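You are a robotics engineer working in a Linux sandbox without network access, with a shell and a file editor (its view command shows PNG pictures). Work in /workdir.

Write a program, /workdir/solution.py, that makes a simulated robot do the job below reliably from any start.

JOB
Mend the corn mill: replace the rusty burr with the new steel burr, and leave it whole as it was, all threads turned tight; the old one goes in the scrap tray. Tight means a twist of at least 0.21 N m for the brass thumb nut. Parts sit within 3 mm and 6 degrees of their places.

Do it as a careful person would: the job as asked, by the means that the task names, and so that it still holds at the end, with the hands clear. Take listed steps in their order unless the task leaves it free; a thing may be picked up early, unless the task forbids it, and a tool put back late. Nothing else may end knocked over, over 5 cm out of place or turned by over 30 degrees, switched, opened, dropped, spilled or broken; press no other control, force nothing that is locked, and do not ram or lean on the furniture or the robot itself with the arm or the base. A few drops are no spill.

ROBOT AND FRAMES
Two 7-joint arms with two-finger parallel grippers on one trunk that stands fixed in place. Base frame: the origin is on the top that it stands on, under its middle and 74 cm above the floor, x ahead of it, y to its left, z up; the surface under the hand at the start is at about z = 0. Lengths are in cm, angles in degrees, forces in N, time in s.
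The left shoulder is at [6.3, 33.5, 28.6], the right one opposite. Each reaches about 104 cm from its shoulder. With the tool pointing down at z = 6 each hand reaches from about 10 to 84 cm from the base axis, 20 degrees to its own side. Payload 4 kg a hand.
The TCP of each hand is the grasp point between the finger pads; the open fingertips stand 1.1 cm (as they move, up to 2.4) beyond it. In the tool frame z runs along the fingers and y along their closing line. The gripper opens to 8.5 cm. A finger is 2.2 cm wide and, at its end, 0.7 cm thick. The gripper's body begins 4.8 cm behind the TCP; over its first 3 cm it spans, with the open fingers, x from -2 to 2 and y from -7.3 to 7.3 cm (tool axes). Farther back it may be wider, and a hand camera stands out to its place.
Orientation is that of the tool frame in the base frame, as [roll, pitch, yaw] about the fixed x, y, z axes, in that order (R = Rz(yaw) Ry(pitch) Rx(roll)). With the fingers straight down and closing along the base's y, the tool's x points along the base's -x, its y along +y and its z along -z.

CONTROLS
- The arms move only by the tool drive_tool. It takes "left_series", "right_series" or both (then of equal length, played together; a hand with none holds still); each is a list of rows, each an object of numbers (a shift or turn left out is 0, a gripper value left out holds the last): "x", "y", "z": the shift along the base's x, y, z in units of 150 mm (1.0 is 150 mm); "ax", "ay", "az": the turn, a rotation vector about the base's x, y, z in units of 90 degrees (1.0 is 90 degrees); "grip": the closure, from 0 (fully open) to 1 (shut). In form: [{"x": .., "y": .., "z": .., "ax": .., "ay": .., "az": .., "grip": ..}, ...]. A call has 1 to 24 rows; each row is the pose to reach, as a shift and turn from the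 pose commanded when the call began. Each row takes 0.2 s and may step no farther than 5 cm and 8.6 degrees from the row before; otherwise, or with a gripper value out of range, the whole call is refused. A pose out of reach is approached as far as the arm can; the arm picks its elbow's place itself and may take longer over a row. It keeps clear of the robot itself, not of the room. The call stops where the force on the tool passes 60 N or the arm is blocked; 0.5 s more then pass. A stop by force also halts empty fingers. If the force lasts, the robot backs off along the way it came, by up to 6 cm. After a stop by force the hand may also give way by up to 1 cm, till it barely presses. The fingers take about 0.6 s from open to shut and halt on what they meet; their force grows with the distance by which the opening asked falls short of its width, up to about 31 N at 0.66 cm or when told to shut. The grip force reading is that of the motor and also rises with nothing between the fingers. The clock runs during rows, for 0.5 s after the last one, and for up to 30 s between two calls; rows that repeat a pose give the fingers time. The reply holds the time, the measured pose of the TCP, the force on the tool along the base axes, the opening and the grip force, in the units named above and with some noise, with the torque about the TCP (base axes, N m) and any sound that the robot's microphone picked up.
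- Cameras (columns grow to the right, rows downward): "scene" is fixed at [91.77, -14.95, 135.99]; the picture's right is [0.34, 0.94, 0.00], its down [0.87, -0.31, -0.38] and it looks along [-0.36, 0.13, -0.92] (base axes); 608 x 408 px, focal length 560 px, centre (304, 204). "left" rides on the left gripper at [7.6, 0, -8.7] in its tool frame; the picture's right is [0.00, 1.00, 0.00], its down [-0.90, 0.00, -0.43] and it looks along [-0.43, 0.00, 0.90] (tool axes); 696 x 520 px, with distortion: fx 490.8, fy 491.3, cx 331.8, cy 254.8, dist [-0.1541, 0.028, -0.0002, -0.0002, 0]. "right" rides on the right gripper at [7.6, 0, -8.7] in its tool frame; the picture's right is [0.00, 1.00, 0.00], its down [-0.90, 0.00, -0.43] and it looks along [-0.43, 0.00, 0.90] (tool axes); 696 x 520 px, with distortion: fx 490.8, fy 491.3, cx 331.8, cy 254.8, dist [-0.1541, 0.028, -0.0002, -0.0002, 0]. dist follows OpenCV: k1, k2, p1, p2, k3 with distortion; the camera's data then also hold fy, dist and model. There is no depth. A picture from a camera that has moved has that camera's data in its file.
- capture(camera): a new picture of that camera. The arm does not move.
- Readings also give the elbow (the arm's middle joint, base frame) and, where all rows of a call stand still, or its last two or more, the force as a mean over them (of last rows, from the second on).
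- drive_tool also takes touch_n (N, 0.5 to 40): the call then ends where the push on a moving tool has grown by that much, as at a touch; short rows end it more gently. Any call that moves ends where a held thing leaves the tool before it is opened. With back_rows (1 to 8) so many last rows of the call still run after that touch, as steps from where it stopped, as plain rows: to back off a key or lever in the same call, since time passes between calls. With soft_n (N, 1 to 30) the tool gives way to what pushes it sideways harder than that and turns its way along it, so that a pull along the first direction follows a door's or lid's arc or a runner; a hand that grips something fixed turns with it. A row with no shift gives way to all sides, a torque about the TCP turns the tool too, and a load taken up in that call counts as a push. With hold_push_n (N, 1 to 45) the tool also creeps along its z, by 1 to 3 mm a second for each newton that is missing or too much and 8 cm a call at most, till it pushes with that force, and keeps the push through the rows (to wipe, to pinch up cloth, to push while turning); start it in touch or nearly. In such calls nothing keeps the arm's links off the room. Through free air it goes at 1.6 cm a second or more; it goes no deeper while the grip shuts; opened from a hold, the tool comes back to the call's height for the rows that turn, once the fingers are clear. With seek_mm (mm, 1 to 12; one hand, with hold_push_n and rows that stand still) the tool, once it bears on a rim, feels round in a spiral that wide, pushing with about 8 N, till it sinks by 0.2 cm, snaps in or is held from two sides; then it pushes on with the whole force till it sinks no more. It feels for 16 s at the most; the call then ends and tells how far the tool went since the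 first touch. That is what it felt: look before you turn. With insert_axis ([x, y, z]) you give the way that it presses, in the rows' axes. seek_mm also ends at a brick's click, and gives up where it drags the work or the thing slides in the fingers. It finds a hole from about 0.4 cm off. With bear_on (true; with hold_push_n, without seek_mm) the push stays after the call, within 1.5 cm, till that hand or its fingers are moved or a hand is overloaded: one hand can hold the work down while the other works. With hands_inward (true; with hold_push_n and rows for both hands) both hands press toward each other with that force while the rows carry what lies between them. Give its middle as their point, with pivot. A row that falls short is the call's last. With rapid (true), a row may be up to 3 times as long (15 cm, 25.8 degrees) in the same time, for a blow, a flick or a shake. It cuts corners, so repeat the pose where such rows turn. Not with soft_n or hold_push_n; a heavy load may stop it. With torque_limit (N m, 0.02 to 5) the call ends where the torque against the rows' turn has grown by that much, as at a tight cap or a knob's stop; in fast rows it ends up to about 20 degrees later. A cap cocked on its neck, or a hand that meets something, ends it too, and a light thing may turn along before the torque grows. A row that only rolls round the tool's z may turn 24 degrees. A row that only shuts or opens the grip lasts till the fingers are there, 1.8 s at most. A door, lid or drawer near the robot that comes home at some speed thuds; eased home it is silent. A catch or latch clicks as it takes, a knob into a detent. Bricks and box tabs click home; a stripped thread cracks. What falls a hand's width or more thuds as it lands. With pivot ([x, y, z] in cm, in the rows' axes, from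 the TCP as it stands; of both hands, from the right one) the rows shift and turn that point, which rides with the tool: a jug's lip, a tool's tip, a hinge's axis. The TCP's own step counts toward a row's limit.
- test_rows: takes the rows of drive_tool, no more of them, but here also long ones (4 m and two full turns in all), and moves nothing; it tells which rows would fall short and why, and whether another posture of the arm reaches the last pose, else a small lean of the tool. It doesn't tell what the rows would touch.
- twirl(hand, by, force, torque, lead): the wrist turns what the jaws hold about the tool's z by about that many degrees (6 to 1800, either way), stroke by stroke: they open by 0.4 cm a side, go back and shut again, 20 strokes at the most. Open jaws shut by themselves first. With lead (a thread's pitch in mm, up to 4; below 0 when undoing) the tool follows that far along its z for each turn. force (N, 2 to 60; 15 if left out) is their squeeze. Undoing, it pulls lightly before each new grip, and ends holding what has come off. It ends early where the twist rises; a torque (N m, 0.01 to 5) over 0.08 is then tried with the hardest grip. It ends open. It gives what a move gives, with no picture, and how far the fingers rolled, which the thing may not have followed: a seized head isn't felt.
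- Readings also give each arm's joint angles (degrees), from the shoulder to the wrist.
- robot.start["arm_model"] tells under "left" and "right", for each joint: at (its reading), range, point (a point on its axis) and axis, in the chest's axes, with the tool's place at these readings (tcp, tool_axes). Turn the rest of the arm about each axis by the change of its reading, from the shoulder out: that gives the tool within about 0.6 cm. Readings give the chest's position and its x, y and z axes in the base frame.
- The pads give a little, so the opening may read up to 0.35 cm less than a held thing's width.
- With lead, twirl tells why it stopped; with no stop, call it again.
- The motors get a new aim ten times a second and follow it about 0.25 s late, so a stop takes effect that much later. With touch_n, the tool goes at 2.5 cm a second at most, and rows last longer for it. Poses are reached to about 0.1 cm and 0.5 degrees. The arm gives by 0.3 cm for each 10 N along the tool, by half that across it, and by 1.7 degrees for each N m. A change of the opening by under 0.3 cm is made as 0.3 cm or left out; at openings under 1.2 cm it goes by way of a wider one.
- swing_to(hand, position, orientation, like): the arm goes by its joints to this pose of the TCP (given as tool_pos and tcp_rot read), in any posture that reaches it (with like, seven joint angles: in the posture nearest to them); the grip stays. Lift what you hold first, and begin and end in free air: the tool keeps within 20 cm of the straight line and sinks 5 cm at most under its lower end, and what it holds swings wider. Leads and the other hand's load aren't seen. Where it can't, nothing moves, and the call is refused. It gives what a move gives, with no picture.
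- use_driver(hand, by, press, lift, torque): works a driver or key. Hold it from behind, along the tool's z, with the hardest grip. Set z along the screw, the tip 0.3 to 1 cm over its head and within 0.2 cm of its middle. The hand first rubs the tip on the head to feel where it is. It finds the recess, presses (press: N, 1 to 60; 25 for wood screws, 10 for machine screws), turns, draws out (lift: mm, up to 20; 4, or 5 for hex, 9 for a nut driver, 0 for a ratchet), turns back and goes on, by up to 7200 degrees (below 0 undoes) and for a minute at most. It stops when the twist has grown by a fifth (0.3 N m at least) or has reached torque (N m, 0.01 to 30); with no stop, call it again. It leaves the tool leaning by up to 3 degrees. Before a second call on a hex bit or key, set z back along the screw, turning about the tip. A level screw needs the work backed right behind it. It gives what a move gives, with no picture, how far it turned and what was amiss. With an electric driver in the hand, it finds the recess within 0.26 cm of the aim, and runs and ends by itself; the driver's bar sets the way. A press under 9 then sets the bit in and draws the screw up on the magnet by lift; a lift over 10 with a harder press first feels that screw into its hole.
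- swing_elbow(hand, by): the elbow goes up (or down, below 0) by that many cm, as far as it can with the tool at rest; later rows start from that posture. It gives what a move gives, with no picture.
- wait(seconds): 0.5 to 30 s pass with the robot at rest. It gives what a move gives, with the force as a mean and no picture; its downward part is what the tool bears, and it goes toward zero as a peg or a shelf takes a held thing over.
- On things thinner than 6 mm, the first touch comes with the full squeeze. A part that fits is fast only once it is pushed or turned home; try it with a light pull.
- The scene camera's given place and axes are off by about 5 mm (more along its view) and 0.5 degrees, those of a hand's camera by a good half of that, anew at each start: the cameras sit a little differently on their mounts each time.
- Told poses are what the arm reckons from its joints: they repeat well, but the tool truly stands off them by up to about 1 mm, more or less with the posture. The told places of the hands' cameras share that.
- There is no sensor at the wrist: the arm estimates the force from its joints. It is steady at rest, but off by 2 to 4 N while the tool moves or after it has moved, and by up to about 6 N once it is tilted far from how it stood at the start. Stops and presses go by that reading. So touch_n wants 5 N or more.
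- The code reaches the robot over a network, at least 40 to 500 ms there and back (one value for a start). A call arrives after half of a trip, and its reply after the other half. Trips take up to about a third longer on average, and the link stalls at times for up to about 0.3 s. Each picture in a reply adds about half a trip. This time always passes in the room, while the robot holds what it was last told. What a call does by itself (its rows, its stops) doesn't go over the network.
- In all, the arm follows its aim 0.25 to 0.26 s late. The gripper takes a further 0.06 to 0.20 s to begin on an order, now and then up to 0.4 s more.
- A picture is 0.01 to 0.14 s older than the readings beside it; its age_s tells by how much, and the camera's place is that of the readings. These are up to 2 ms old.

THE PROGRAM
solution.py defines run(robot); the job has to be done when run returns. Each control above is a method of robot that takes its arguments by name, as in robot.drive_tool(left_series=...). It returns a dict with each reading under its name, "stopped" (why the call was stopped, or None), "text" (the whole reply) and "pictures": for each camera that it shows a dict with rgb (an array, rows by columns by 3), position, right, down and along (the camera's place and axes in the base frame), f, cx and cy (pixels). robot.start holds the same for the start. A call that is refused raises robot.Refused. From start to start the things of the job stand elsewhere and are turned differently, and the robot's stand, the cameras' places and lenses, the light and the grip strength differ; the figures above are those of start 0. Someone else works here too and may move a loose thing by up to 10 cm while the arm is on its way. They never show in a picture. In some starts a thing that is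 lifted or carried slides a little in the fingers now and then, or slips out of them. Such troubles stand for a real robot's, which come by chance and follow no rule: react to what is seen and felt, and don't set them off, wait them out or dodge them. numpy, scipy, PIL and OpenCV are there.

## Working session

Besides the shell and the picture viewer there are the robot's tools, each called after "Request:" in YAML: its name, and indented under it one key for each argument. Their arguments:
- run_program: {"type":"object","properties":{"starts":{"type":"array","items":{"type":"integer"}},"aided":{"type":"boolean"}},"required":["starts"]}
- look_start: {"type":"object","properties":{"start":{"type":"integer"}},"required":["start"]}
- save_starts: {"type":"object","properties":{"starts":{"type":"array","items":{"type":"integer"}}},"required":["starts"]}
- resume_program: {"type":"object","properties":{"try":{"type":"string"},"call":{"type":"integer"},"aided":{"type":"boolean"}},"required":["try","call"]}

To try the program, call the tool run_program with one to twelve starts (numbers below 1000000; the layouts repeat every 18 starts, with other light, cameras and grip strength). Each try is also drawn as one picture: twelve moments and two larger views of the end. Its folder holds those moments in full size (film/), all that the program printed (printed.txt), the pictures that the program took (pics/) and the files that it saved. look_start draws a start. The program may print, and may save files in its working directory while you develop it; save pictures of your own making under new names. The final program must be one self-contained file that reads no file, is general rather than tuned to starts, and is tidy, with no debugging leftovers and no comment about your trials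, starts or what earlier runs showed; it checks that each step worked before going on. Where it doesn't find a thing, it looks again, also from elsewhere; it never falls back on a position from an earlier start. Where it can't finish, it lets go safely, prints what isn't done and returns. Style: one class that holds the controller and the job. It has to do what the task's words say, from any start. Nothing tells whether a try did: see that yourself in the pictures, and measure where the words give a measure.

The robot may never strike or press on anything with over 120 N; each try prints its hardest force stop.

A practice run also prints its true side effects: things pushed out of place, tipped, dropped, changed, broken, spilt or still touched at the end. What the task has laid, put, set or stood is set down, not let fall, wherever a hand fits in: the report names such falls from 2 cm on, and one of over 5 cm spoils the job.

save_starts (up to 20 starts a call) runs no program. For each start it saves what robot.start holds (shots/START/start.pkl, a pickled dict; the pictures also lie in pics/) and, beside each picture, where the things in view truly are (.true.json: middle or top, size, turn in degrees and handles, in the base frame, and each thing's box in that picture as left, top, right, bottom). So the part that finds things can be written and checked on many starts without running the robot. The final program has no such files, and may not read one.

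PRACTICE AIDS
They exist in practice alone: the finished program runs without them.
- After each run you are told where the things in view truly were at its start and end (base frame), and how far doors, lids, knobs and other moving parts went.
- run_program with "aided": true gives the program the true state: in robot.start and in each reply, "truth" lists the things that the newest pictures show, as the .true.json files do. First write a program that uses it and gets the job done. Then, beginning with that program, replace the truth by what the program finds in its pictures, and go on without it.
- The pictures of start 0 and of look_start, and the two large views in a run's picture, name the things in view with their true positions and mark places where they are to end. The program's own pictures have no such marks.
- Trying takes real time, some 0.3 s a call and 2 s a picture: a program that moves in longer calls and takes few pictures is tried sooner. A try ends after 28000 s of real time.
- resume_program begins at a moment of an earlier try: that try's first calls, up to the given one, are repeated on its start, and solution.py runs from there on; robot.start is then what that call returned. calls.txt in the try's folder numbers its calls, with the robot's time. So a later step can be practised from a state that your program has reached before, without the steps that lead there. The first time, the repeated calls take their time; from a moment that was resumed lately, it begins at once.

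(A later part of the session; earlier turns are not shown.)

```bash
cd /workdir && cat src/a_vision.py
```

```text
"""Mend the corn mill: take it apart, change the burr, and build it up again.

Lengths are in cm and angles in degrees. A part's origin is the middle of its bore at its underside.
A tool pose is [x, y, z, azimuth, lean, roll]: the azimuth is the bearing of the camera's side of the
hand, and a lean tips the fingers toward that bearing.
"""
from types import SimpleNamespace

import cv2
import numpy as np
from scipy.spatial.transform import Rotation

UP = np.array([0.0, 0.0, 1.0])
WOOD, STEEL, IRON, BRASS, RED, RUST, PAPER, HIDDEN = (1 << k for k in range(8))


# ---------------------------------------------------------------- geometry

def unit(azimuth):
    return np.array([np.cos(np.radians(azimuth)), np.sin(np.radians(azimuth)), 0.0])


def bearing(v):
    return np.degrees(np.arctan2(v[1], v[0]))


def wrap(angle, period=360.0):
    return (angle + period / 2) % period - period / 2


def turn(vector):
    return Rotation.from_rotvec(vector, degrees=True).as_matrix()


def placing(p, yaw=0.0):
    """An upright thing's place."""
    return SimpleNamespace(p=np.array(p, float), R=turn(yaw * UP), yaw=yaw, tilt=0.0)


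def spread_out(points, at):
    """Points of a thing in the base frame; further columns are kept."""
    points = np.array(points, float)
    points[:, :3] = points[:, :3] @ at.R.T + at.p
    return points


# ---------------------------------------------------------------- what the things look like
# An edge sample is [point, tangent, side it is seen from]; a patch is [point, colours, wanted or not].

def ring(radius, z, count=30, x=0.0, under_wall=False):
    return np.array([[*(radius * unit(a) + [x, 0, z]), *unit(a + 90), *(unit(a) if under_wall else UP)]
                     for a in np.arange(count) * 360 / count])


def line(a, b, count, side=UP):
    a, b = np.array(a, float), np.array(b, float)
    return np.array([[*(a + (b - a) * (k + 0.5) / count), *((b - a) / np.linalg.norm(b - a)), *side]
                     for k in range(count)])


def repeated(edges, times, first=0.0):
    return np.vstack([(edges.reshape(-1, 3) @ turn((first + k * 360 / times) * UP).T).reshape(-1, 9)
                      for k in range(times)])


def shifted(samples, x=0.0, y=0.0, z=0.0):
    return samples + np.pad([x, y, z], (0, samples.shape[1] - 3))


def hexagon(flats, z, count):
    return repeated(line((flats / 2, -flats / 4.2, z), (flats / 2, flats / 4.2, z), count), 6)


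def stripe(start, end, width, z, count, y=0.0):
    return np.vstack([line((start, y + s, z), (end, y + s, z), count) for s in (-width / 2, width / 2)])


def oblong(x, y, z, corner):
    return repeated(np.vstack([line((x, corner - y, z), (x, y - corner, z), 12),
                               line((corner - x, y, z), (x - corner, y, z), 12)]), 2)


def patches(samples, colours, wanted=True):
    return np.array([[*s[:3], colours, wanted] for s in samples])


def shape(edges, colours, size, period):
    return SimpleNamespace(edges=np.vstack(edges), patches=np.vstack(colours), size=size, period=period)


def burr_shape(colour, face):
    return shape([ring(2.8, 2.2, 48), hexagon(1.68, 2.2, 6), repeated(stripe(1.5, 2.5, 0.14, 2.2, 2, 0.4), 18)],
                 [patches(ring(1.15, 2.2, 8), face), patches(ring(2.3, 2.2, 12), face),
                  patches(ring(3.9, 0.0, 12), colour, False)], 2.8, 60)


NUT_EDGES = [ring(1.35, 1.8), ring(0.42, 1.8), ring(1.49, 0.7, under_wall=True)]
ARM_EDGES = [stripe(1.8, 8.5, 1.54, 0.73, 14), ring(0.91, 5.24, 14, x=10)]
SPOKE_EDGES = [stripe(1.4, 3.5, 0.4, 3.42, 6), line((3.6, -0.15, 3.42), (3.6, 0.15, 3.42), 3),
               *(line((1.8, 0.2 * s, 2.85), (3.2, 0.2 * s, 2.85), 4, (0, s, 0)) for s in (-1, 1))]
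FUNNEL_EDGES = [ring(6.19, 5.85), ring(6.19, 5.28, under_wall=True), ring(5.78, 5.85), ring(3.33, 3.05),
                repeated(np.vstack(SPOKE_EDGES), 3, 30)]
PLATE_EDGES = [oblong(7.47, 5.98, 0.68, 0.6)] + [shifted(hexagon(1.17, 1.36, 1), x, y)
                                                  for x in (-6.2, 6.2) for y in (-4.7, 4.7)]
LEAFLET_LEAN = np.array([0.0, 13.5, 26.5])
SHAPES = {
    'nut': shape(NUT_EDGES, [patches(ring(0.9, 1.8, 8), BRASS), patches(ring(1.3, 1.2, 8), BRASS),
                             patches(ring(0.15, 1.8, 3), WOOD, False), patches(ring(2.5, 0.6, 10), BRASS, False)], 1.5, 0),
    'crank': shape([ring(1.4, 1.6), ring(1.4, 0.0, under_wall=True), hexagon(1.06, 1.6, 5), *ARM_EDGES],
                   [patches(ring(1.0, 1.6, 8), IRON), patches(stripe(2, 8, 0.8, 0.7, 5), IRON),
                    patches(stripe(2.5, 8, 3.2, 0.7, 4), IRON, False),
                    patches(ring(0.6, 4.5, 4, x=10), WOOD | RUST)], 6.0, 360),
    'hopper': shape([*FUNNEL_EDGES, ring(1.3, 7.7, 24), ring(0.74, 7.7, 24)],
                    [patches(ring(4.4, 4.3, 12), STEEL), patches(ring(5.6, 5.6, 16), STEEL),
                     patches(ring(7.2, 5.5, 16), STEEL, False)], 4.0, 120),
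    'steel burr': burr_shape(STEEL, STEEL | IRON),
    'rusty burr': burr_shape(RUST, RUST),
    'tray': shape([oblong(6.43, 5.48, 2.35, 1.2)],
                  [patches(oblong(5.3, 4.3, 1.0, 0)[::2], STEEL | RUST), patches(ring(2.5, 0.4, 6), STEEL | RUST),
                   patches(oblong(7.6, 6.6, 1.5, 0)[::2], STEEL, False)], 6.0, 180),
    'bare mill': shape([*PLATE_EDGES, ring(4.59, 6.9), ring(3.98, 6.9), ring(0.3, 17.4, 16)],
                       [patches(ring(4.3, 6.9, 12), RED), patches(stripe(-7, 7, 7, 0.8, 2), RED)], 6.0, 180),
    'mill': shape([*PLATE_EDGES, shifted(np.vstack(FUNNEL_EDGES), z=6.2), shifted(np.vstack(ARM_EDGES), z=14),
                   shifted(np.vstack(NUT_EDGES), z=15.6)],
                  [patches(ring(5.2, 11.3, 16), STEEL), patches(ring(0.9, 17.4, 6), BRASS),
                   patches(stripe(2.5, 8.5, 0.6, 14.7, 4), IRON), patches(oblong(6.8, 5.3, 0.8, 1.5)[::4], RED),
                   patches(oblong(9.5, 8, 0, 0)[::6], RED, False)], 6.0, 360),
    'leaflet': shape([line((-21, 0, 0), (21, 0, 0), 24), line((-21, 13.5, 26.5), (21, 13.5, 26.5), 12)]
                     + [line((x, 0, 0), (x, 13.5, 26.5), 16) for x in (-21, 21)],
                     [patches(line((-21, 0, 0), (21, 0, 0), 10)[:, :3] + k * LEAFLET_LEAN, colours, wanted)
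                      for k, colours, wanted in ((0.03, PAPER, True), (0.3, WOOD, False), (0.55, PAPER, True),
                                                 (0.95, PAPER, True))]
                     + [patches(line((x, 0, 0), (x, 13.5, 26.5), 6), PAPER, abs(x) < 21) for x in (-23, -20, 20, 23)]
                     + [patches(line((-21, -1.5, 0), (21, -1.5, 0), 12), WOOD)], 15.0, 360),
}


# ---------------------------------------------------------------- pictures

def colour_labels(image):
    """Colour flags for each pixel, with the colour cast taken out by the table's wood."""
    logs = np.log(image + 4)
    redness, yellowness, light = logs[..., 0] - logs[..., 1], logs[..., 1] - logs[..., 2], image.max(axis=2)
    woody = (abs(redness - 0.18) < 0.11) & (abs(yellowness - 0.36) < 0.13) & (light > 90)
    if woody.mean() > 0.05:
        redness, yellowness = redness + 0.17 - np.median(redness[woody]), yellowness + 0.33 - np.median(yellowness[woody])
    glare = (image[..., :2].min(axis=2) > 205) & (redness < 0.09)
    wood = (abs(redness - 0.19) < 0.12) & (abs(yellowness - 0.37) < 0.15) & (light > 55)
    return (WOOD * wood
            + STEEL * ((redness < 0.08) & (redness + yellowness < 0.17) & (light > 55))
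            + IRON * ((redness < 0.12) & (yellowness < 0.16) & (light < 110))
            + BRASS * ((yellowness > 0.6) | (yellowness - redness > 0.4) | glare)
            + RED * ((redness > 0.36) & (yellowness < 0.2))
            + RUST * ((redness > 0.3) & (abs(yellowness - 0.38) < 0.22))
            + PAPER * ((abs(redness - 0.03) < 0.08) & (abs(yellowness - 0.1) < 0.11) & (light > 95))).astype(np.uint8)


def view_of(picture):
    """A picture with its camera, its colour flags and its grain (the edges' direction, as a doubled angle)."""
    image = cv2.GaussianBlur(np.asarray(picture['rgb'], np.float32), (0, 0), 0.7)
    gx, gy = (cv2.Sobel(image, -1, k, 1 - k, scale=1 / 8) for k in (1, 0))
    xx, yy, xy = (cv2.GaussianBlur((a * b).sum(axis=2), (0, 0), 0.8) for a, b in ((gx, gx), (gy, gy), (gx, gy)))
    labels = colour_labels(image)
    bare = cv2.erode(labels & WOOD, np.ones((5, 5), np.uint8))
    axes = np.array([picture['right'], picture['down'], picture['along']]).T
    return SimpleNamespace(
        image=image, labels=labels, grain=np.dstack([yy - xx, -2 * xy]) * ((1 - bare) / (xx + yy + 60))[..., None],
        p=np.array(picture['position'], float), R=Rotation.from_matrix(axes).as_matrix(),
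        focal=np.array([picture['f'], picture.get('fy', picture['f'])]), centre=np.array([picture['cx'], picture['cy']]),
        dist=np.array(picture.get('dist', np.zeros(5)), float))


def remounted(view, change):
    """The view with its camera shifted and turned in its own axes."""
    return SimpleNamespace(**dict(vars(view), p=view.p + view.R @ change[:3], R=view.R @ turn(change[3:])))


def project(view, points):
    c = (points - view.p) @ view.R
    x, y = (c[..., k] / np.maximum(c[..., 2], 1e-3) for k in (0, 1))
    r = np.minimum(x * x + y * y, 1.5)
    k1, k2, p1, p2, k3 = view.dist
    g = 1 + r * (k1 + r * (k2 + r * k3))
    return np.stack([x * g + 2 * p1 * x * y + p2 * (r + 2 * x * x),
                     y * g + p1 * (r + 2 * y * y) + 2 * p2 * x * y], axis=-1) * view.focal + view.centre


def hide_fingers(view, hand, opening):
    """Flag the pixels that the hand's own fingers cover."""
    y, tip = opening / 2, 2.35 - 1.2 * (opening / 8.5) ** 2.5
    for side in (-1, 1):
        for solid in ([(y, tip), (y + 0.9, tip), (y + 1.7, tip - 1.9), (y, tip - 3.8), (y + 1.7, tip - 3.8)],
                      [(y + 0.1, tip - 3.2), (y + 2.4, tip - 3.2), (7.3, -5.0), (y * 0.8, -5.5)]):
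            corners = spread_out([(x, side * a, b) for a, b in solid for x in (-1.1, 1.2)], hand)
            hull = cv2.convexHull(np.round(project(view, corners)).astype(np.int32))
            cv2.fillConvexPoly(view.labels, hull, HIDDEN)


def labels_at(view, uv):
    height, width = view.labels.shape
    u, v = np.round(uv[..., 0]).astype(int), np.round(uv[..., 1]).astype(int)
    inside = (u > 1) & (u < width - 2) & (v > 1) & (v < height - 2)
    return np.where(inside, view.labels[v * inside, u * inside], HIDDEN)


def read_at(layer, uv):
    return cv2.remap(layer, np.clip(uv, -9, 9999).astype(np.float32), None, cv2.INTER_LINEAR)


def edges_in(view, edges, p, R):
    """Pixels, directions and visibility of a thing's edge samples, for one place or a stack of places."""
    points, tangents, sides = (edges[:, k:k + 3] @ np.swapaxes(R, -1, -2) for k in (0, 3, 6))
    points = points + p[..., None, :]
    uv = project(view, points)
    along = project(view, points + 0.02 * tangents) - uv
    sight = view.p - points
    seen = ((sight * sides).sum(axis=-1) > 0.15 * np.linalg.norm(sight, axis=-1)) & (labels_at(view, uv) != HIDDEN)
    return uv, along / (np.linalg.norm(along, axis=-1, keepdims=True) + 1e-12), seen


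def along_grain(grain, along):
    return grain[..., 0] * (along[..., 0] ** 2 - along[..., 1] ** 2) + grain[..., 1] * 2 * along[..., 0] * along[..., 1]


def colour_score(views, thing, p, R):
    """How well the colours agree at a stack of places; both the thing and its surroundings have to."""
    points = thing.patches[:, :3] @ np.swapaxes(R, -1, -2) + p[:, None]
    labels = np.array([labels_at(view, project(view, points)) for view in views])
    seen, wanted = labels != HIDDEN, thing.patches[:, 4] > 0
    agree = (((labels & thing.patches[:, 3].astype(int)) > 0) == wanted) & seen
    score = agree[..., wanted].sum(axis=(0, 2)) / np.maximum(seen[..., wanted].sum(axis=(0, 2)), 0.5 * wanted.sum())
    return score * (1 - (seen & ~agree)[..., ~wanted].sum(axis=(0, 2)) / (seen[..., ~wanted].sum(axis=(0, 2)) + 4))


def edge_score(views, thing, p, R, blur):
    """How well the edges agree at a stack of places, with the pictures' edges smeared by blur cm."""
    total, count = 0.0, 0
    for view in views:
        pixels = max(0.5, blur * view.focal[0] / np.linalg.norm(p[0] - view.p))
        uv, along, seen = edges_in(view, thing.edges, p, R)
        grain = read_at(cv2.GaussianBlur(view.grain, (0, 0), pixels), uv)
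        total += (along_grain(grain, along) * seen).sum(axis=1) * (1 + pixels / 3)
        count += seen.sum(axis=1)
    return total / np.maximum(count, 0.4 * len(thing.edges))


def nearest_edges(view, edges, p, R, reach):
    """For each edge sample the picture's nearest edge within reach pixels: place, normal, weight, visibility."""
    uv, along, seen = edges_in(view, edges, p, R)
    normal = along[:, ::-1] * [1, -1]
    steps = np.arange(-reach - 1, reach + 1.01, 0.5)
    across = uv[:, None] + steps[:, None] * normal[:, None]
    profile = sum(read_at(view.image, across + k * along[:, None]) for k in (-1.5, 0, 1.5)) / 3
    slope = np.linalg.norm(profile[:, 2:] - profile[:, :-2], axis=2)
    before, here, after, steps = slope[:, :-2], slope[:, 1:-1], slope[:, 2:], steps[2:-2]
    grain = read_at(view.grain, across[:, 2:-2])
    parallel = along_grain(grain, along[:, None]) > 0.8 * np.linalg.norm(grain, axis=2)
    weight = ((here >= before) & (here > after) & parallel) * here ** 2 / (here ** 2 + 25)
    best = np.arange(len(uv)), np.argmax(weight * np.exp(-(steps / reach) ** 2), axis=1)
    fraction = np.clip(0.25 * (before - after)[best] / np.minimum((before - 2 * here + after)[best], -1e-6), -0.3, 0.3)
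    return uv + (steps[best[1]] + fraction)[:, None] * normal, normal, weight[best] * seen, seen


def displaced(guess, x, azimuth):
    """Places reached from a guess by shifts and turns, given along and across a bearing."""
    axes = turn(azimuth * UP)
    return guess.p + x[..., :3] @ axes.T, turn(x[..., 3:6] @ axes.T) @ guess.R


def refine(views, thing, guess, doubt, azimuth=0.0, first=np.zeros(6), mount_doubt=np.zeros(6), reaches=(5, 3, 2, 2)):
    """Fit a thing's place (and the camera's mount) to the pictures' edges; a doubt of 0 fixes that freedom."""
    doubt, x = np.array([*doubt, *mount_doubt], float), np.array([*first, *np.zeros(6)])
    free = np.flatnonzero(doubt)

    def state(x):
        return [remounted(view, x[6:]) for view in views], *displaced(guess, x, azimuth)

    def misses(x):
        cameras, p, R = state(x)
        points = thing.edges[:, :3] @ R.T + p
        return np.concatenate([((project(c, points) - m[0]) * m[1]).sum(axis=1) for c, m in zip(cameras, matches)])

    for reach in reaches:
        cameras, p, R = state(x)
        matches = [nearest_edges(camera, thing.edges, p, R, reach) for camera in cameras]
        weight, seen = (np.concatenate([m[k] for m in matches]) for k in (2, 3))
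        miss, step = misses(x), np.zeros(len(free))
        slope = np.array([misses(x + 0.001 * doubt[k] * np.eye(12)[k]) - miss for k in free]).T * 1000
        for _ in range(4):
            trust = 0.3 * weight / (1 + ((miss + slope @ step) / (0.4 * reach)) ** 2) ** 2
            step = -np.linalg.solve(slope.T @ (trust[:, None] * slope) + np.eye(len(free)),
                                    slope.T @ (trust * miss) + x[free] / doubt[free])
        x[free] += step * doubt[free]
    cameras, p, R = state(x)
    return SimpleNamespace(p=p, R=R, yaw=bearing(R[:, 0]), tilt=np.degrees(np.arccos(min(R[2, 2], 1))), x=x,
                           edges=(weight / (1 + (misses(x) / 1.2) ** 4)).sum() / max(seen.sum(), 0.4 * len(thing.edges)),
                           colours=colour_score(cameras, thing, p[None], R[None])[0])


def search(views, thing, guess, bounds, azimuth=0.0):
    """The best place of a thing within bounds of a guess: by colour first, then by ever sharper edges."""
    random = np.random.default_rng(0)
    bounds = np.array([*bounds[:5], min(bounds[5], thing.period / 2)], float)
    scale = np.array([1, 1, 1] + [57.3 / thing.size] * 3)
    step = min(bounds[0] / 2, max(0.6, thing.size / 7))
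    count = int(np.clip(np.prod(np.maximum(1.5 * bounds / scale / step, 1)), 1000, 60000))
    x = random.uniform(-1, 1, (count, 6)) * bounds * (np.arange(count) > 0)[:, None]
    x = x[np.argsort(-colour_score(views, thing, *displaced(guess, x, azimuth)))[:1000], None]
    for keep in (64, 32, 16, 10, 6, 4, 3, 3):
        p, R = displaced(guess, x.reshape(-1, 6), azimuth)
        score = (colour_score(views, thing, p, R) + edge_score(views, thing, p, R, 0.6 * step)).reshape(len(x), -1)
        order = np.argsort(-score.max(axis=1))[:keep]
        parents = x[order, score.argmax(axis=1)[order]]
        noise = random.normal(size=(keep, 640 // keep, 6)) * np.minimum(step * scale, bounds / 2)
        noise[:, 0] = 0
        x, step = np.clip(parents[:, None] + noise, -bounds, bounds), 0.65 * step
    fits = [refine(views, thing, guess, bounds / 2, azimuth, first, reaches=(8, 5, 3, 2, 2)) for first in parents]
    best = max(fits, key=merit)
    spun = np.array([[*best.x[:5], yaw] for yaw in np.arange(-bounds[5], bounds[5] + 1)])
    first = spun[np.argmax(edge_score(views, thing, *displaced(guess, spun, azimuth), 0.03))]
    return max(best, refine(views, thing, guess, bounds / 2, azimuth, first), key=merit)


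def merit(fit):
    return fit.edges + 0.3 * fit.colours
```

```bash
cd /workdir && cat dev/wrap.py dev/build.sh dev/log.py dev/vt.py; ls runs dev
```

```text
# ======== development only: log of calls, pictures and fits ========
import pickle as _pk, time as _tm, sys as _sys
_N={'nut':'brass thumb nut','crank':'mill crank','hopper':'mill hopper','rusty burr':'rusty burr','steel burr':'steel burr','tray':'scrap','leaflet':'leaflet','mill':'mill hopper'}
def _true(truth,name):
    T={t['name']:t for t in truth or []}
    if _N[name] not in T: return None
    t=T[_N[name]]; yaw=t['yaw']
    if name=='tray': return placing(np.array(t['top'])*[1,1,0],yaw)
    c=np.array(t['centre'],float)
    if name=='leaflet': return placing(c*[1,1,0]-9.65*unit(yaw+90),yaw)
    if name=='mill': return placing(c*[1,1,0],yaw)
    if name=='crank':
        s=np.radians(t['tilt']); c=c-(4.9*np.cos(s)+2.7*np.sin(s))*unit(yaw)-[0,0,2.7*np.cos(s)-4.9*np.sin(s)]
    else: c[2]-={'nut':0.9,'hopper':3.85}.get(name,1.1)
    a=placing(c,yaw); a.tilt=t['tilt']; return a
_TR=open('trace.txt','w'); _S=SimpleNamespace(job=None,truth=None)
def _say(*a): print(*a,file=_TR,flush=True)
def _stack():
    f=_sys._getframe(2); o=[]; name=''
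    while f:
        if f.f_locals.get('self') is _S.job and f.f_code.co_name not in('call','attempt','run','<genexpr>','<listcomp>','look'):
            o.append(f.f_code.co_name); name=name or (f.f_locals.get('name') if f.f_code.co_name not in('use',) else '') or ''
        f=f.f_back
    return '.'.join(o[::-1])+(':'+name.replace(' ','_') if name else '')
def _r(v,n=2): return ' '.join(f'{x:.{n}f}' for x in v)
class _Log:
    def __init__(self, robot):
        self._r=robot; self.Refused,self.start,self._n,self._f=robot.Refused,robot.start,0,open('log.pkl','wb')
        self._rec('start',{},robot.start,'start')
    def _rec(self,name,k,rep,tag):
        pics={c:dict(p,rgb=cv2.imencode('.png',np.ascontiguousarray(p['rgb']),[cv2.IMWRITE_PNG_COMPRESSION,1])[1].tobytes()) for c,p in rep.get('pictures',{}).items()}
        if pics: _S.truth=rep.get('truth')
        _pk.dump(dict(n=self._n,name=name,args=k,tag=tag,cpu=_tm.process_time(),wall=_tm.time(),rep=dict(rep,pictures=pics),mount=None if _S.job is None else _S.job.mount),self._f); self._f.flush()
    def __getattr__(self,name):
        def f(**k):
            tag=_stack()
            try: rep=getattr(self._r,name)(**k)
            except self.Refused as e:
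                _say(self._n,tag,name,'REFUSED',e); raise
            if name!='test_rows': self._n+=1
            self._rec(name,k,rep,tag); h=_S.job.hand or 'right'
            if name=='test_rows':
                if 'every row' not in rep['text']: _say('    test',tag,rep['text'][:200])
            elif 't' in rep:
                e=rep[h+'_tcp_rot']; extra=[x for x in rep['text'][rep['text'].find('chest axes'):].split('\n')[1:] if not x.startswith('stopped')]
                _say(f"{self._n} t{rep['t']:.0f} {tag} {'' if name=='drive_tool' else name} [{_r(rep[h+'_tool_pos'])} | {e[2]:.0f} {-e[1]:.1f} {wrap(e[0]-180):.1f}] F{_r(rep[h+'_force'],0)} Mz{rep[h+'_moment'][2]} w{rep[h+'_gripper_width']} J{_r(rep[h+'_joint angles'],0)} e{rep[h+'_elbow'][2]:.0f} {(rep['stopped'] or '')[:110]} {extra or ''}")
            else: _say(self._n,'PIC',tag)
            return rep
        return f
_plausible=plausible
def plausible(fit):
    L=_sys._getframe(1).f_locals; name=L.get('name') if _sys._getframe(1).f_code.co_name=='sight' else _S.job.held or 'mill'
    if not getattr(fit,'said',0):
        fit.said=1; t=_true(_S.truth,name); per=SHAPES[name].period
        _say(f"      fit {name} [{_r(fit.p)}] yaw {fit.yaw:.1f} tilt {fit.tilt:.1f} e{fit.edges:.2f} c{fit.colours:.2f}"+('' if _plausible(fit) else ' NO')+(f" ERR {_r(fit.p-t.p)} yaw {wrap(fit.yaw-t.yaw,per) if per else 0:.1f} true tilt {t.tilt}" if t else '')+(' mount '+_r(fit.x[6:]) if fit.x[6:].any() else ''))
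    return _plausible(fit)
_print=print
def print(*a,**k):
    if 'file' not in k: _print('!!!',*a,file=_TR,flush=True); _print(f"t{_S.job.reply['t']:.0f}",end=' ')
    _print(*a,**k)
_choose=MillMender.choose_spot
def _choose2(self,name):
    _choose(self,name); _say('   SPOT',name,_r(self.spots[name].p,0),round(self.spots[name].yaw))
MillMender.choose_spot=_choose2
def _after(job): pass
def run(robot):
    _S.job=J=MillMender(_Log(robot)); J.run(); _after(J); print(f'cpu {_tm.process_time():.0f}')
#!/bin/sh
cd /workdir
if [ "$1" = final ]; then cat src/a_vision.py src/b_job.py > solution.py; else shift; cat src/a_vision.py src/b_job.py dev/wrap.py "$@" > solution.py; fi
python -m py_compile solution.py && rm -rf __pycache__
import pickle, cv2, numpy as np, glob
def readlog(run):
    f=open(f'/workdir/runs/{run}/log.pkl','rb'); out=[]
    while True:
        try: e=pickle.load(f)
        except Exception: break
        out.append(e)
    return out
def pic(e,cam=None):
    P=e['rep']['pictures']; p=P[cam] if cam else list(P.values())[0]
    return dict(p,rgb=cv2.imdecode(np.frombuffer(p['rgb'],np.uint8),1))
def tagged(run): return {e['tag']:e for e in readlog(run) if e['tag']}
import sys,pickle,json,time; sys.path.insert(0,'/workdir/dev'); sys.path.insert(0,'/workdir/src')
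from a_vision import *
from log import *
N={'nut':'brass thumb nut','crank':'mill crank','hopper':'mill hopper','rusty burr':'rusty burr','steel burr':'steel burr','tray':'scrap','leaflet':'leaflet','mill':'mill hopper'}
def true(truth,name):
    T={t['name']:t for t in truth}
    if N[name] not in T: return None
    t=T[N[name]]; yaw=t['yaw']
    if name=='tray': return placing(np.array(t['top'])*[1,1,0],yaw)
    c=np.array(t['centre'],float)
    if name=='leaflet': return placing(c*[1,1,0]-9.65*unit(yaw+90),yaw)
    if name=='mill': return placing(c*[1,1,0],yaw)
    if name=='crank':
        s=np.radians(t['tilt']); c=c-(4.9*np.cos(s)+2.7*np.sin(s))*unit(yaw)-[0,0,2.7*np.cos(s)-4.9*np.sin(s)]
    else: c[2]-={'nut':0.9,'hopper':3.85}.get(name,1.1)
    if abs(c[2])<0.12: c[2]=0
    a=placing(c,yaw); a.tilt=t['tilt']; return a
def views(run,mount=np.zeros(6),hand='right'):
    out={}; last=None
    for e in readlog(run):
        r=e['rep']
        if 't' in r: last=r
        if e['tag'] and r.get('pictures'): out[e['tag']]=(e,last)
    def get(t):
        e,l=out[t]; v=view_of(pic(e)); v.truth=e['rep'].get('truth')
        if 'scene' in e['rep']['pictures']: return v
        v.hand=SimpleNamespace(p=np.array(l[hand+'_tool_pos']),R=Rotation.from_euler('xyz',l[hand+'_tcp_rot'],degrees=True).as_matrix()); v.w=l[hand+'_gripper_width']
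        v=remounted(v,mount); hide_fingers(v,v.hand,v.w); return v
    return out,get
COL={WOOD:(200,160,110),PAPER:(255,255,255),STEEL:(120,160,255),IRON:(50,50,50),RUST:(200,90,0),RED:(255,0,0),BRASS:(255,255,0)}
def paint(v):
    o=np.zeros(v.image.shape,np.uint8); o[:]=(0,120,0)
    for k,c in COL.items(): o[(v.labels&k)>0]=c
    h=v.labels==HIDDEN; o[h]=np.clip(v.image[h]*1.5+[40,0,60],0,255); return o
def overlay(v,fits,im=None):
    im=v.image.astype(np.uint8) if im is None else im
    for name,f in fits:
        uv,_,seen=edges_in(v,SHAPES[name].edges,f.p,f.R)
        for a in uv[seen]: cv2.circle(im,tuple(map(int,a*8)),9,(0,255,0),-1,cv2.LINE_AA,3)
    return im
def sheet(ims,cols,sc=1,f='/workdir/view/a.png'):
    ims=[cv2.resize(i,None,fx=sc,fy=sc,interpolation=cv2.INTER_AREA if sc<1 else cv2.INTER_CUBIC) for i in ims]
    H=max(i.shape[0] for i in ims); W=max(i.shape[1] for i in ims); ims=[cv2.copyMakeBorder(i,0,H-i.shape[0],0,W-i.shape[1],0) for i in ims]
    while len(ims)%cols: ims.append(np.zeros_like(ims[0]))
    cv2.imwrite(f,np.vstack([np.hstack(ims[i:i+cols]) for i in range(0,len(ims),cols)])[:,:,::-1])
def err(f,t,name): return np.r_[f.p-t.p,wrap(f.yaw-t.yaw,SHAPES[name].period) if SHAPES[name].period else 0]
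dev:
base.py
build.sh
cal.pkl
cal2.pkl
dims.pkl
dims.py
dims2.py
dry.py
e1.py
e2.py
e3.py
e4.py
e5.py
e6.py
e8.py
e9.py
fit0.py
log.py
mont.py
mot.py
proxy.py
q1.py
q2.py
q3.py
start1.pkl
t_hand.py
t_scene.py
tags.py
vis.py
vt.py
wrap.py
x_torque.py

runs:
002_start1
003_start1
004_start1
005_start1
006_start1
007_start1
008_start0
008_start10
008_start16
008_start6
009_start0
009_start1
009_start10
009_start11
009_start13
009_start14
009_start16
009_start2
009_start3
009_start5
009_start6
009_start8
010_start0
010_start1
010_start10
010_start12
010_start13
010_start16
010_start2
010_start3
010_start4
010_start6
010_start7
010_start9
```

```bash
cd /workdir && sed -n 295,455p src/b_job.py
```

```text
        wood = np.any([labels_at(view, project(view, cells)) & WOOD for view in views], axis=0).astype(np.uint8)
        wood = cv2.morphologyEx(cv2.medianBlur(wood, 3), cv2.MORPH_CLOSE, np.ones((4, 4), np.uint8), borderValue=0)
        self.table = SimpleNamespace(cells=cells, room=cv2.distanceTransform(wood, cv2.DIST_L2, 5))

    def choose_spot(self, name):
        """A place on the bare top near the mill, with room to set a part down and to take it up again."""
        mill, grip, cells = self.at['mill'], PARTS[name], self.table.cells
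        posts = np.vstack([self.posts()] + [spread_out(POSTS[other], at) for other, at in self.spots.items()])
        room = np.minimum(self.table.room, beside(cells, posts).min(axis=2)).astype(np.float32)
        places, options = cells[::2, ::2].reshape(-1, 3), []
        reach = np.linalg.norm((places - self.shoulder)[:, :2], axis=1)
        effort = np.linalg.norm(places - mill.p, axis=1) / 10 + excess(33 - reach, 3) + excess(reach - 64, 3)
        if 'steel burr' in self.at and name != 'steel burr':
            effort += excess(9 + POSTS[name][0][3] - np.linalg.norm(places - self.at['steel burr'].p, axis=1), 4)
        for spin in range(-150, 181, 30) if name == 'crank' else [0]:
            feet = spread_out(POSTS[name], placing((0, 0, 0), mill.yaw + spin))
            free = (read_at(room, (places[:, None] + feet[:, :3] - cells[0, 0])[..., :2]) - feet[:, 3]).min(axis=1)
            costs = effort + excess(4.5 - free, 1.6) + abs(spin) / 150
            options += [(costs[k], placing(places[k], mill.yaw + spin)) for k in np.argsort(costs)[:60] if free[k] > 1.2]
        options = [(cost + best[0], at, best[1]) for cost, at in options
                   for best in self.ranked(grasps(grip, at)[::1 if name == 'crank' else 2], grip.opening + 1, posts)[:1]]
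        options.sort(key=lambda option: option[0])
        while options:
            _, at, pose = options[0]
            if self.way_over(pose, 7, grip.opening):
                self.spots[name] = at
                return
            options = [other for other in options if np.linalg.norm((other[2] - pose) * [1, 1, 0, 0.1, 0, 0]) > 4]
        raise RuntimeError(f'there is no room for the {name}')

    # ------------------------------------------------------------ looking

    def look(self):
        view = remounted(view_of(self.call('capture', camera=self.hand)['pictures'][self.hand]), self.mount)
        hide_fingers(view, hand_at(self.measured()), self.read('gripper_width'))
        return view

    def look_at_scene(self):
        return view_of(self.call('capture', camera='scene')['pictures']['scene'])

    def look_down_on(self, p, side=0.0):
        poses = [pose_of(p, self.outward(p) + side + spin, lean) for spin in (0, -30, 30) for lean in (5, 20, 35)]
        self.travel([pose - np.pad(29 * tool_axes(pose)[:, 2], (0, 3)) for pose in poses])
        return self.look()

    def on_spindle(self, at):
        return at.p[2] > 5 and np.linalg.norm((at.p - self.at['mill'].p)[:2]) < 1

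    def within(self, name, p, half_size):
        return name in self.at and np.all(abs((p - self.at[name].p) @ self.at[name].R)[:2] < half_size)

    def floor_under(self, p):
        return TRAY_FLOOR if self.within('tray', p, (5, 4)) else PLATE_TOP if self.within('mill', p, (7.5, 6)) else 0.0

    def sight(self, name, view, guess, reach):
        """Look for a thing within reach of a guess, along the spindle or over the top, and note where it is."""
        thing = SHAPES[name]
        if self.on_spindle(guess):
            fit = search([view], thing, guess, [0.2, 0.2, reach, 1, 5, 25 * reach], guess.yaw)
            seat = PARTS[name].seat
            p = self.at['mill'].p + (seat if fit.p[2] < seat + 0.25 else fit.p[2]) * UP
        else:
            fit = search([view], thing, guess, [reach, reach, 0, 0, 0, 180])
            floor = self.floor_under(fit.p) if name in PARTS else 0.0
            if floor != guess.p[2]:
                fit = search([view], thing, placing([*fit.p[:2], floor], fit.yaw), [1, 1, 0, 0, 0, 180])
            p = fit.p
        if plausible(fit):
            self.at[name] = placing(p, fit.yaw)
            self.mislaid.discard(name)
        return plausible(fit)

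    def where(self, name):
        """Where a thing is. A mislaid one is looked for where it was last, from several sides, and then all round."""
        if name in self.at and name not in self.mislaid:
            return self.at[name]
        mill = self.at['mill']
        last = self.at.pop(name, None) or placing(mill.p + 15 * unit(mill.yaw))
        guesses = [(placing(last.p * [1, 1, 0]), 25)]
        if name in PARTS and np.linalg.norm((last.p - mill.p)[:2]) < 4:
            length = SPINDLE_TOP - PARTS[name].seat + 1
            guesses.insert(0, (placing(mill.p + (SPINDLE_TOP + 0.5 - length / 2) * UP, last.yaw), length / 2))
        outlooks = [(last.p * [1, 1, 0.5], side, guesses) for side in (0, 90, -90)]
        outlooks += [(p, 0, [(placing(p), 25)]) for p in (mill.p + 22 * unit(mill.yaw + a) for a in (0, 60, 180, 120))]
        try:
            for p, side, near in outlooks:
                view = self.look_down_on(p, side)
                if any(self.sight(name, view, *guess) for guess in near):
                    return self.at[name]
                if side and self.sight(name, self.look_at_scene(), mill, 50):
                    return self.at[name]
            raise RuntimeError(f'the {name} is nowhere to be seen')
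        finally:
            self.at.setdefault(name, last)

    def confirm(self, name, leeway):
        """Look again at a thing. It is a trouble if it is gone, or has moved by more than the leeway."""
        before = self.at[name]
        if not self.sight(name, self.look(), before, 0.8 if self.on_spindle(before) else 11):
            self.mislaid.add(name)
            raise RuntimeError(f'the {name} is not where it was')
        at = self.at[name]
        spin = wrap(at.yaw - before.yaw, SHAPES[name].period) if SHAPES[name].period else 0.0
        self.at[name] = placing(at.p, before.yaw + spin)
        if np.linalg.norm(at.p - before.p) > leeway or abs(spin) > 15 * leeway:
            raise RuntimeError(f'the {name} has moved')
        return self.at[name]

    # ------------------------------------------------------------ handling

    def held_at(self):
        hand = hand_at(self.measured())
        R = hand.R @ self.hold.R
        return SimpleNamespace(p=hand.p + hand.R @ self.hold.p, R=R, yaw=bearing(R[:, 0]))

    def hold_as(self, at):
        hand = hand_at(self.measured())
        self.hold = SimpleNamespace(p=(at.p - hand.p) @ hand.R, R=hand.R.T @ at.R)

    def holding(self, p, yaw):
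        """The pose that holds the part upright at a place."""
        R = turn(yaw * UP) @ self.hold.R.T
        roll, pitch, azimuth = Rotation.from_matrix(R).as_euler('xyz', degrees=True)
        return np.array([*(p - R @ self.hold.p), self.aim[3] + wrap(azimuth - self.aim[3]), -pitch, wrap(roll - 180)])

    def check_hold(self):
        name = self.held
        if name and ('left the tool' in (self.reply['stopped'] or '') or self.read('gripper_width') < PARTS[name].width - 0.6):
            at = self.held_at()
            self.at[name], self.held = placing(at.p, at.yaw), None
            self.mislaid.add(name)
            raise RuntimeError(f'the {name} has slipped out of the fingers')

    def gauge(self):
        """Measure how the held part sits in the fingers; tells whether it was seen there."""
        views, thing, guess, spin = [self.look()], SHAPES[self.held], self.held_at(), PARTS[self.held].spin
        for slide, tilt in ((0.8, 10), (1.6, 25)):
            fit = search(views, thing, guess, [slide, 0.3, slide, 1, tilt, spin], self.aim[3])
            if abs(fit.x[4]) < 2.5:
                fit = refine(views, thing, guess, [0.4, 0.15, 0.4, 0, 0, spin / 2], self.aim[3], fit.x[:6] * [1, 1, 1, 0, 0, 1])
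            if plausible(fit):
                self.hold_as(fit)
                return True
        return False

    def reach_for(self, name, grip, poses):
        """Bring the open fingers round a part, with a look from higher up and another at the last moment."""
        at = self.at[name]
        grasp = self.travel(poses, 7, at.p, grip.opening + 1)
        side = grasp[3] - at.yaw
        for height, leeway in ((2.5, 1.5), (0.0, 1.0)):
            at = self.confirm(name, leeway)
            grasp = grasp_of(grip, at, at.yaw + side)
            if height:
                self.move(raised(grasp, height), opening=grip.opening)
        self.move(raised(grasp, 2))
        if not self.move(grasp, step=1.0, touch_n=10) and self.aim[2] > grasp[2] + 0.3:
            raise RuntimeError(f'the fingers met something at the {name}')

    def pinch(self, name):
        if abs(self.jaws(0) - PARTS[name].width) > 0.3:
```

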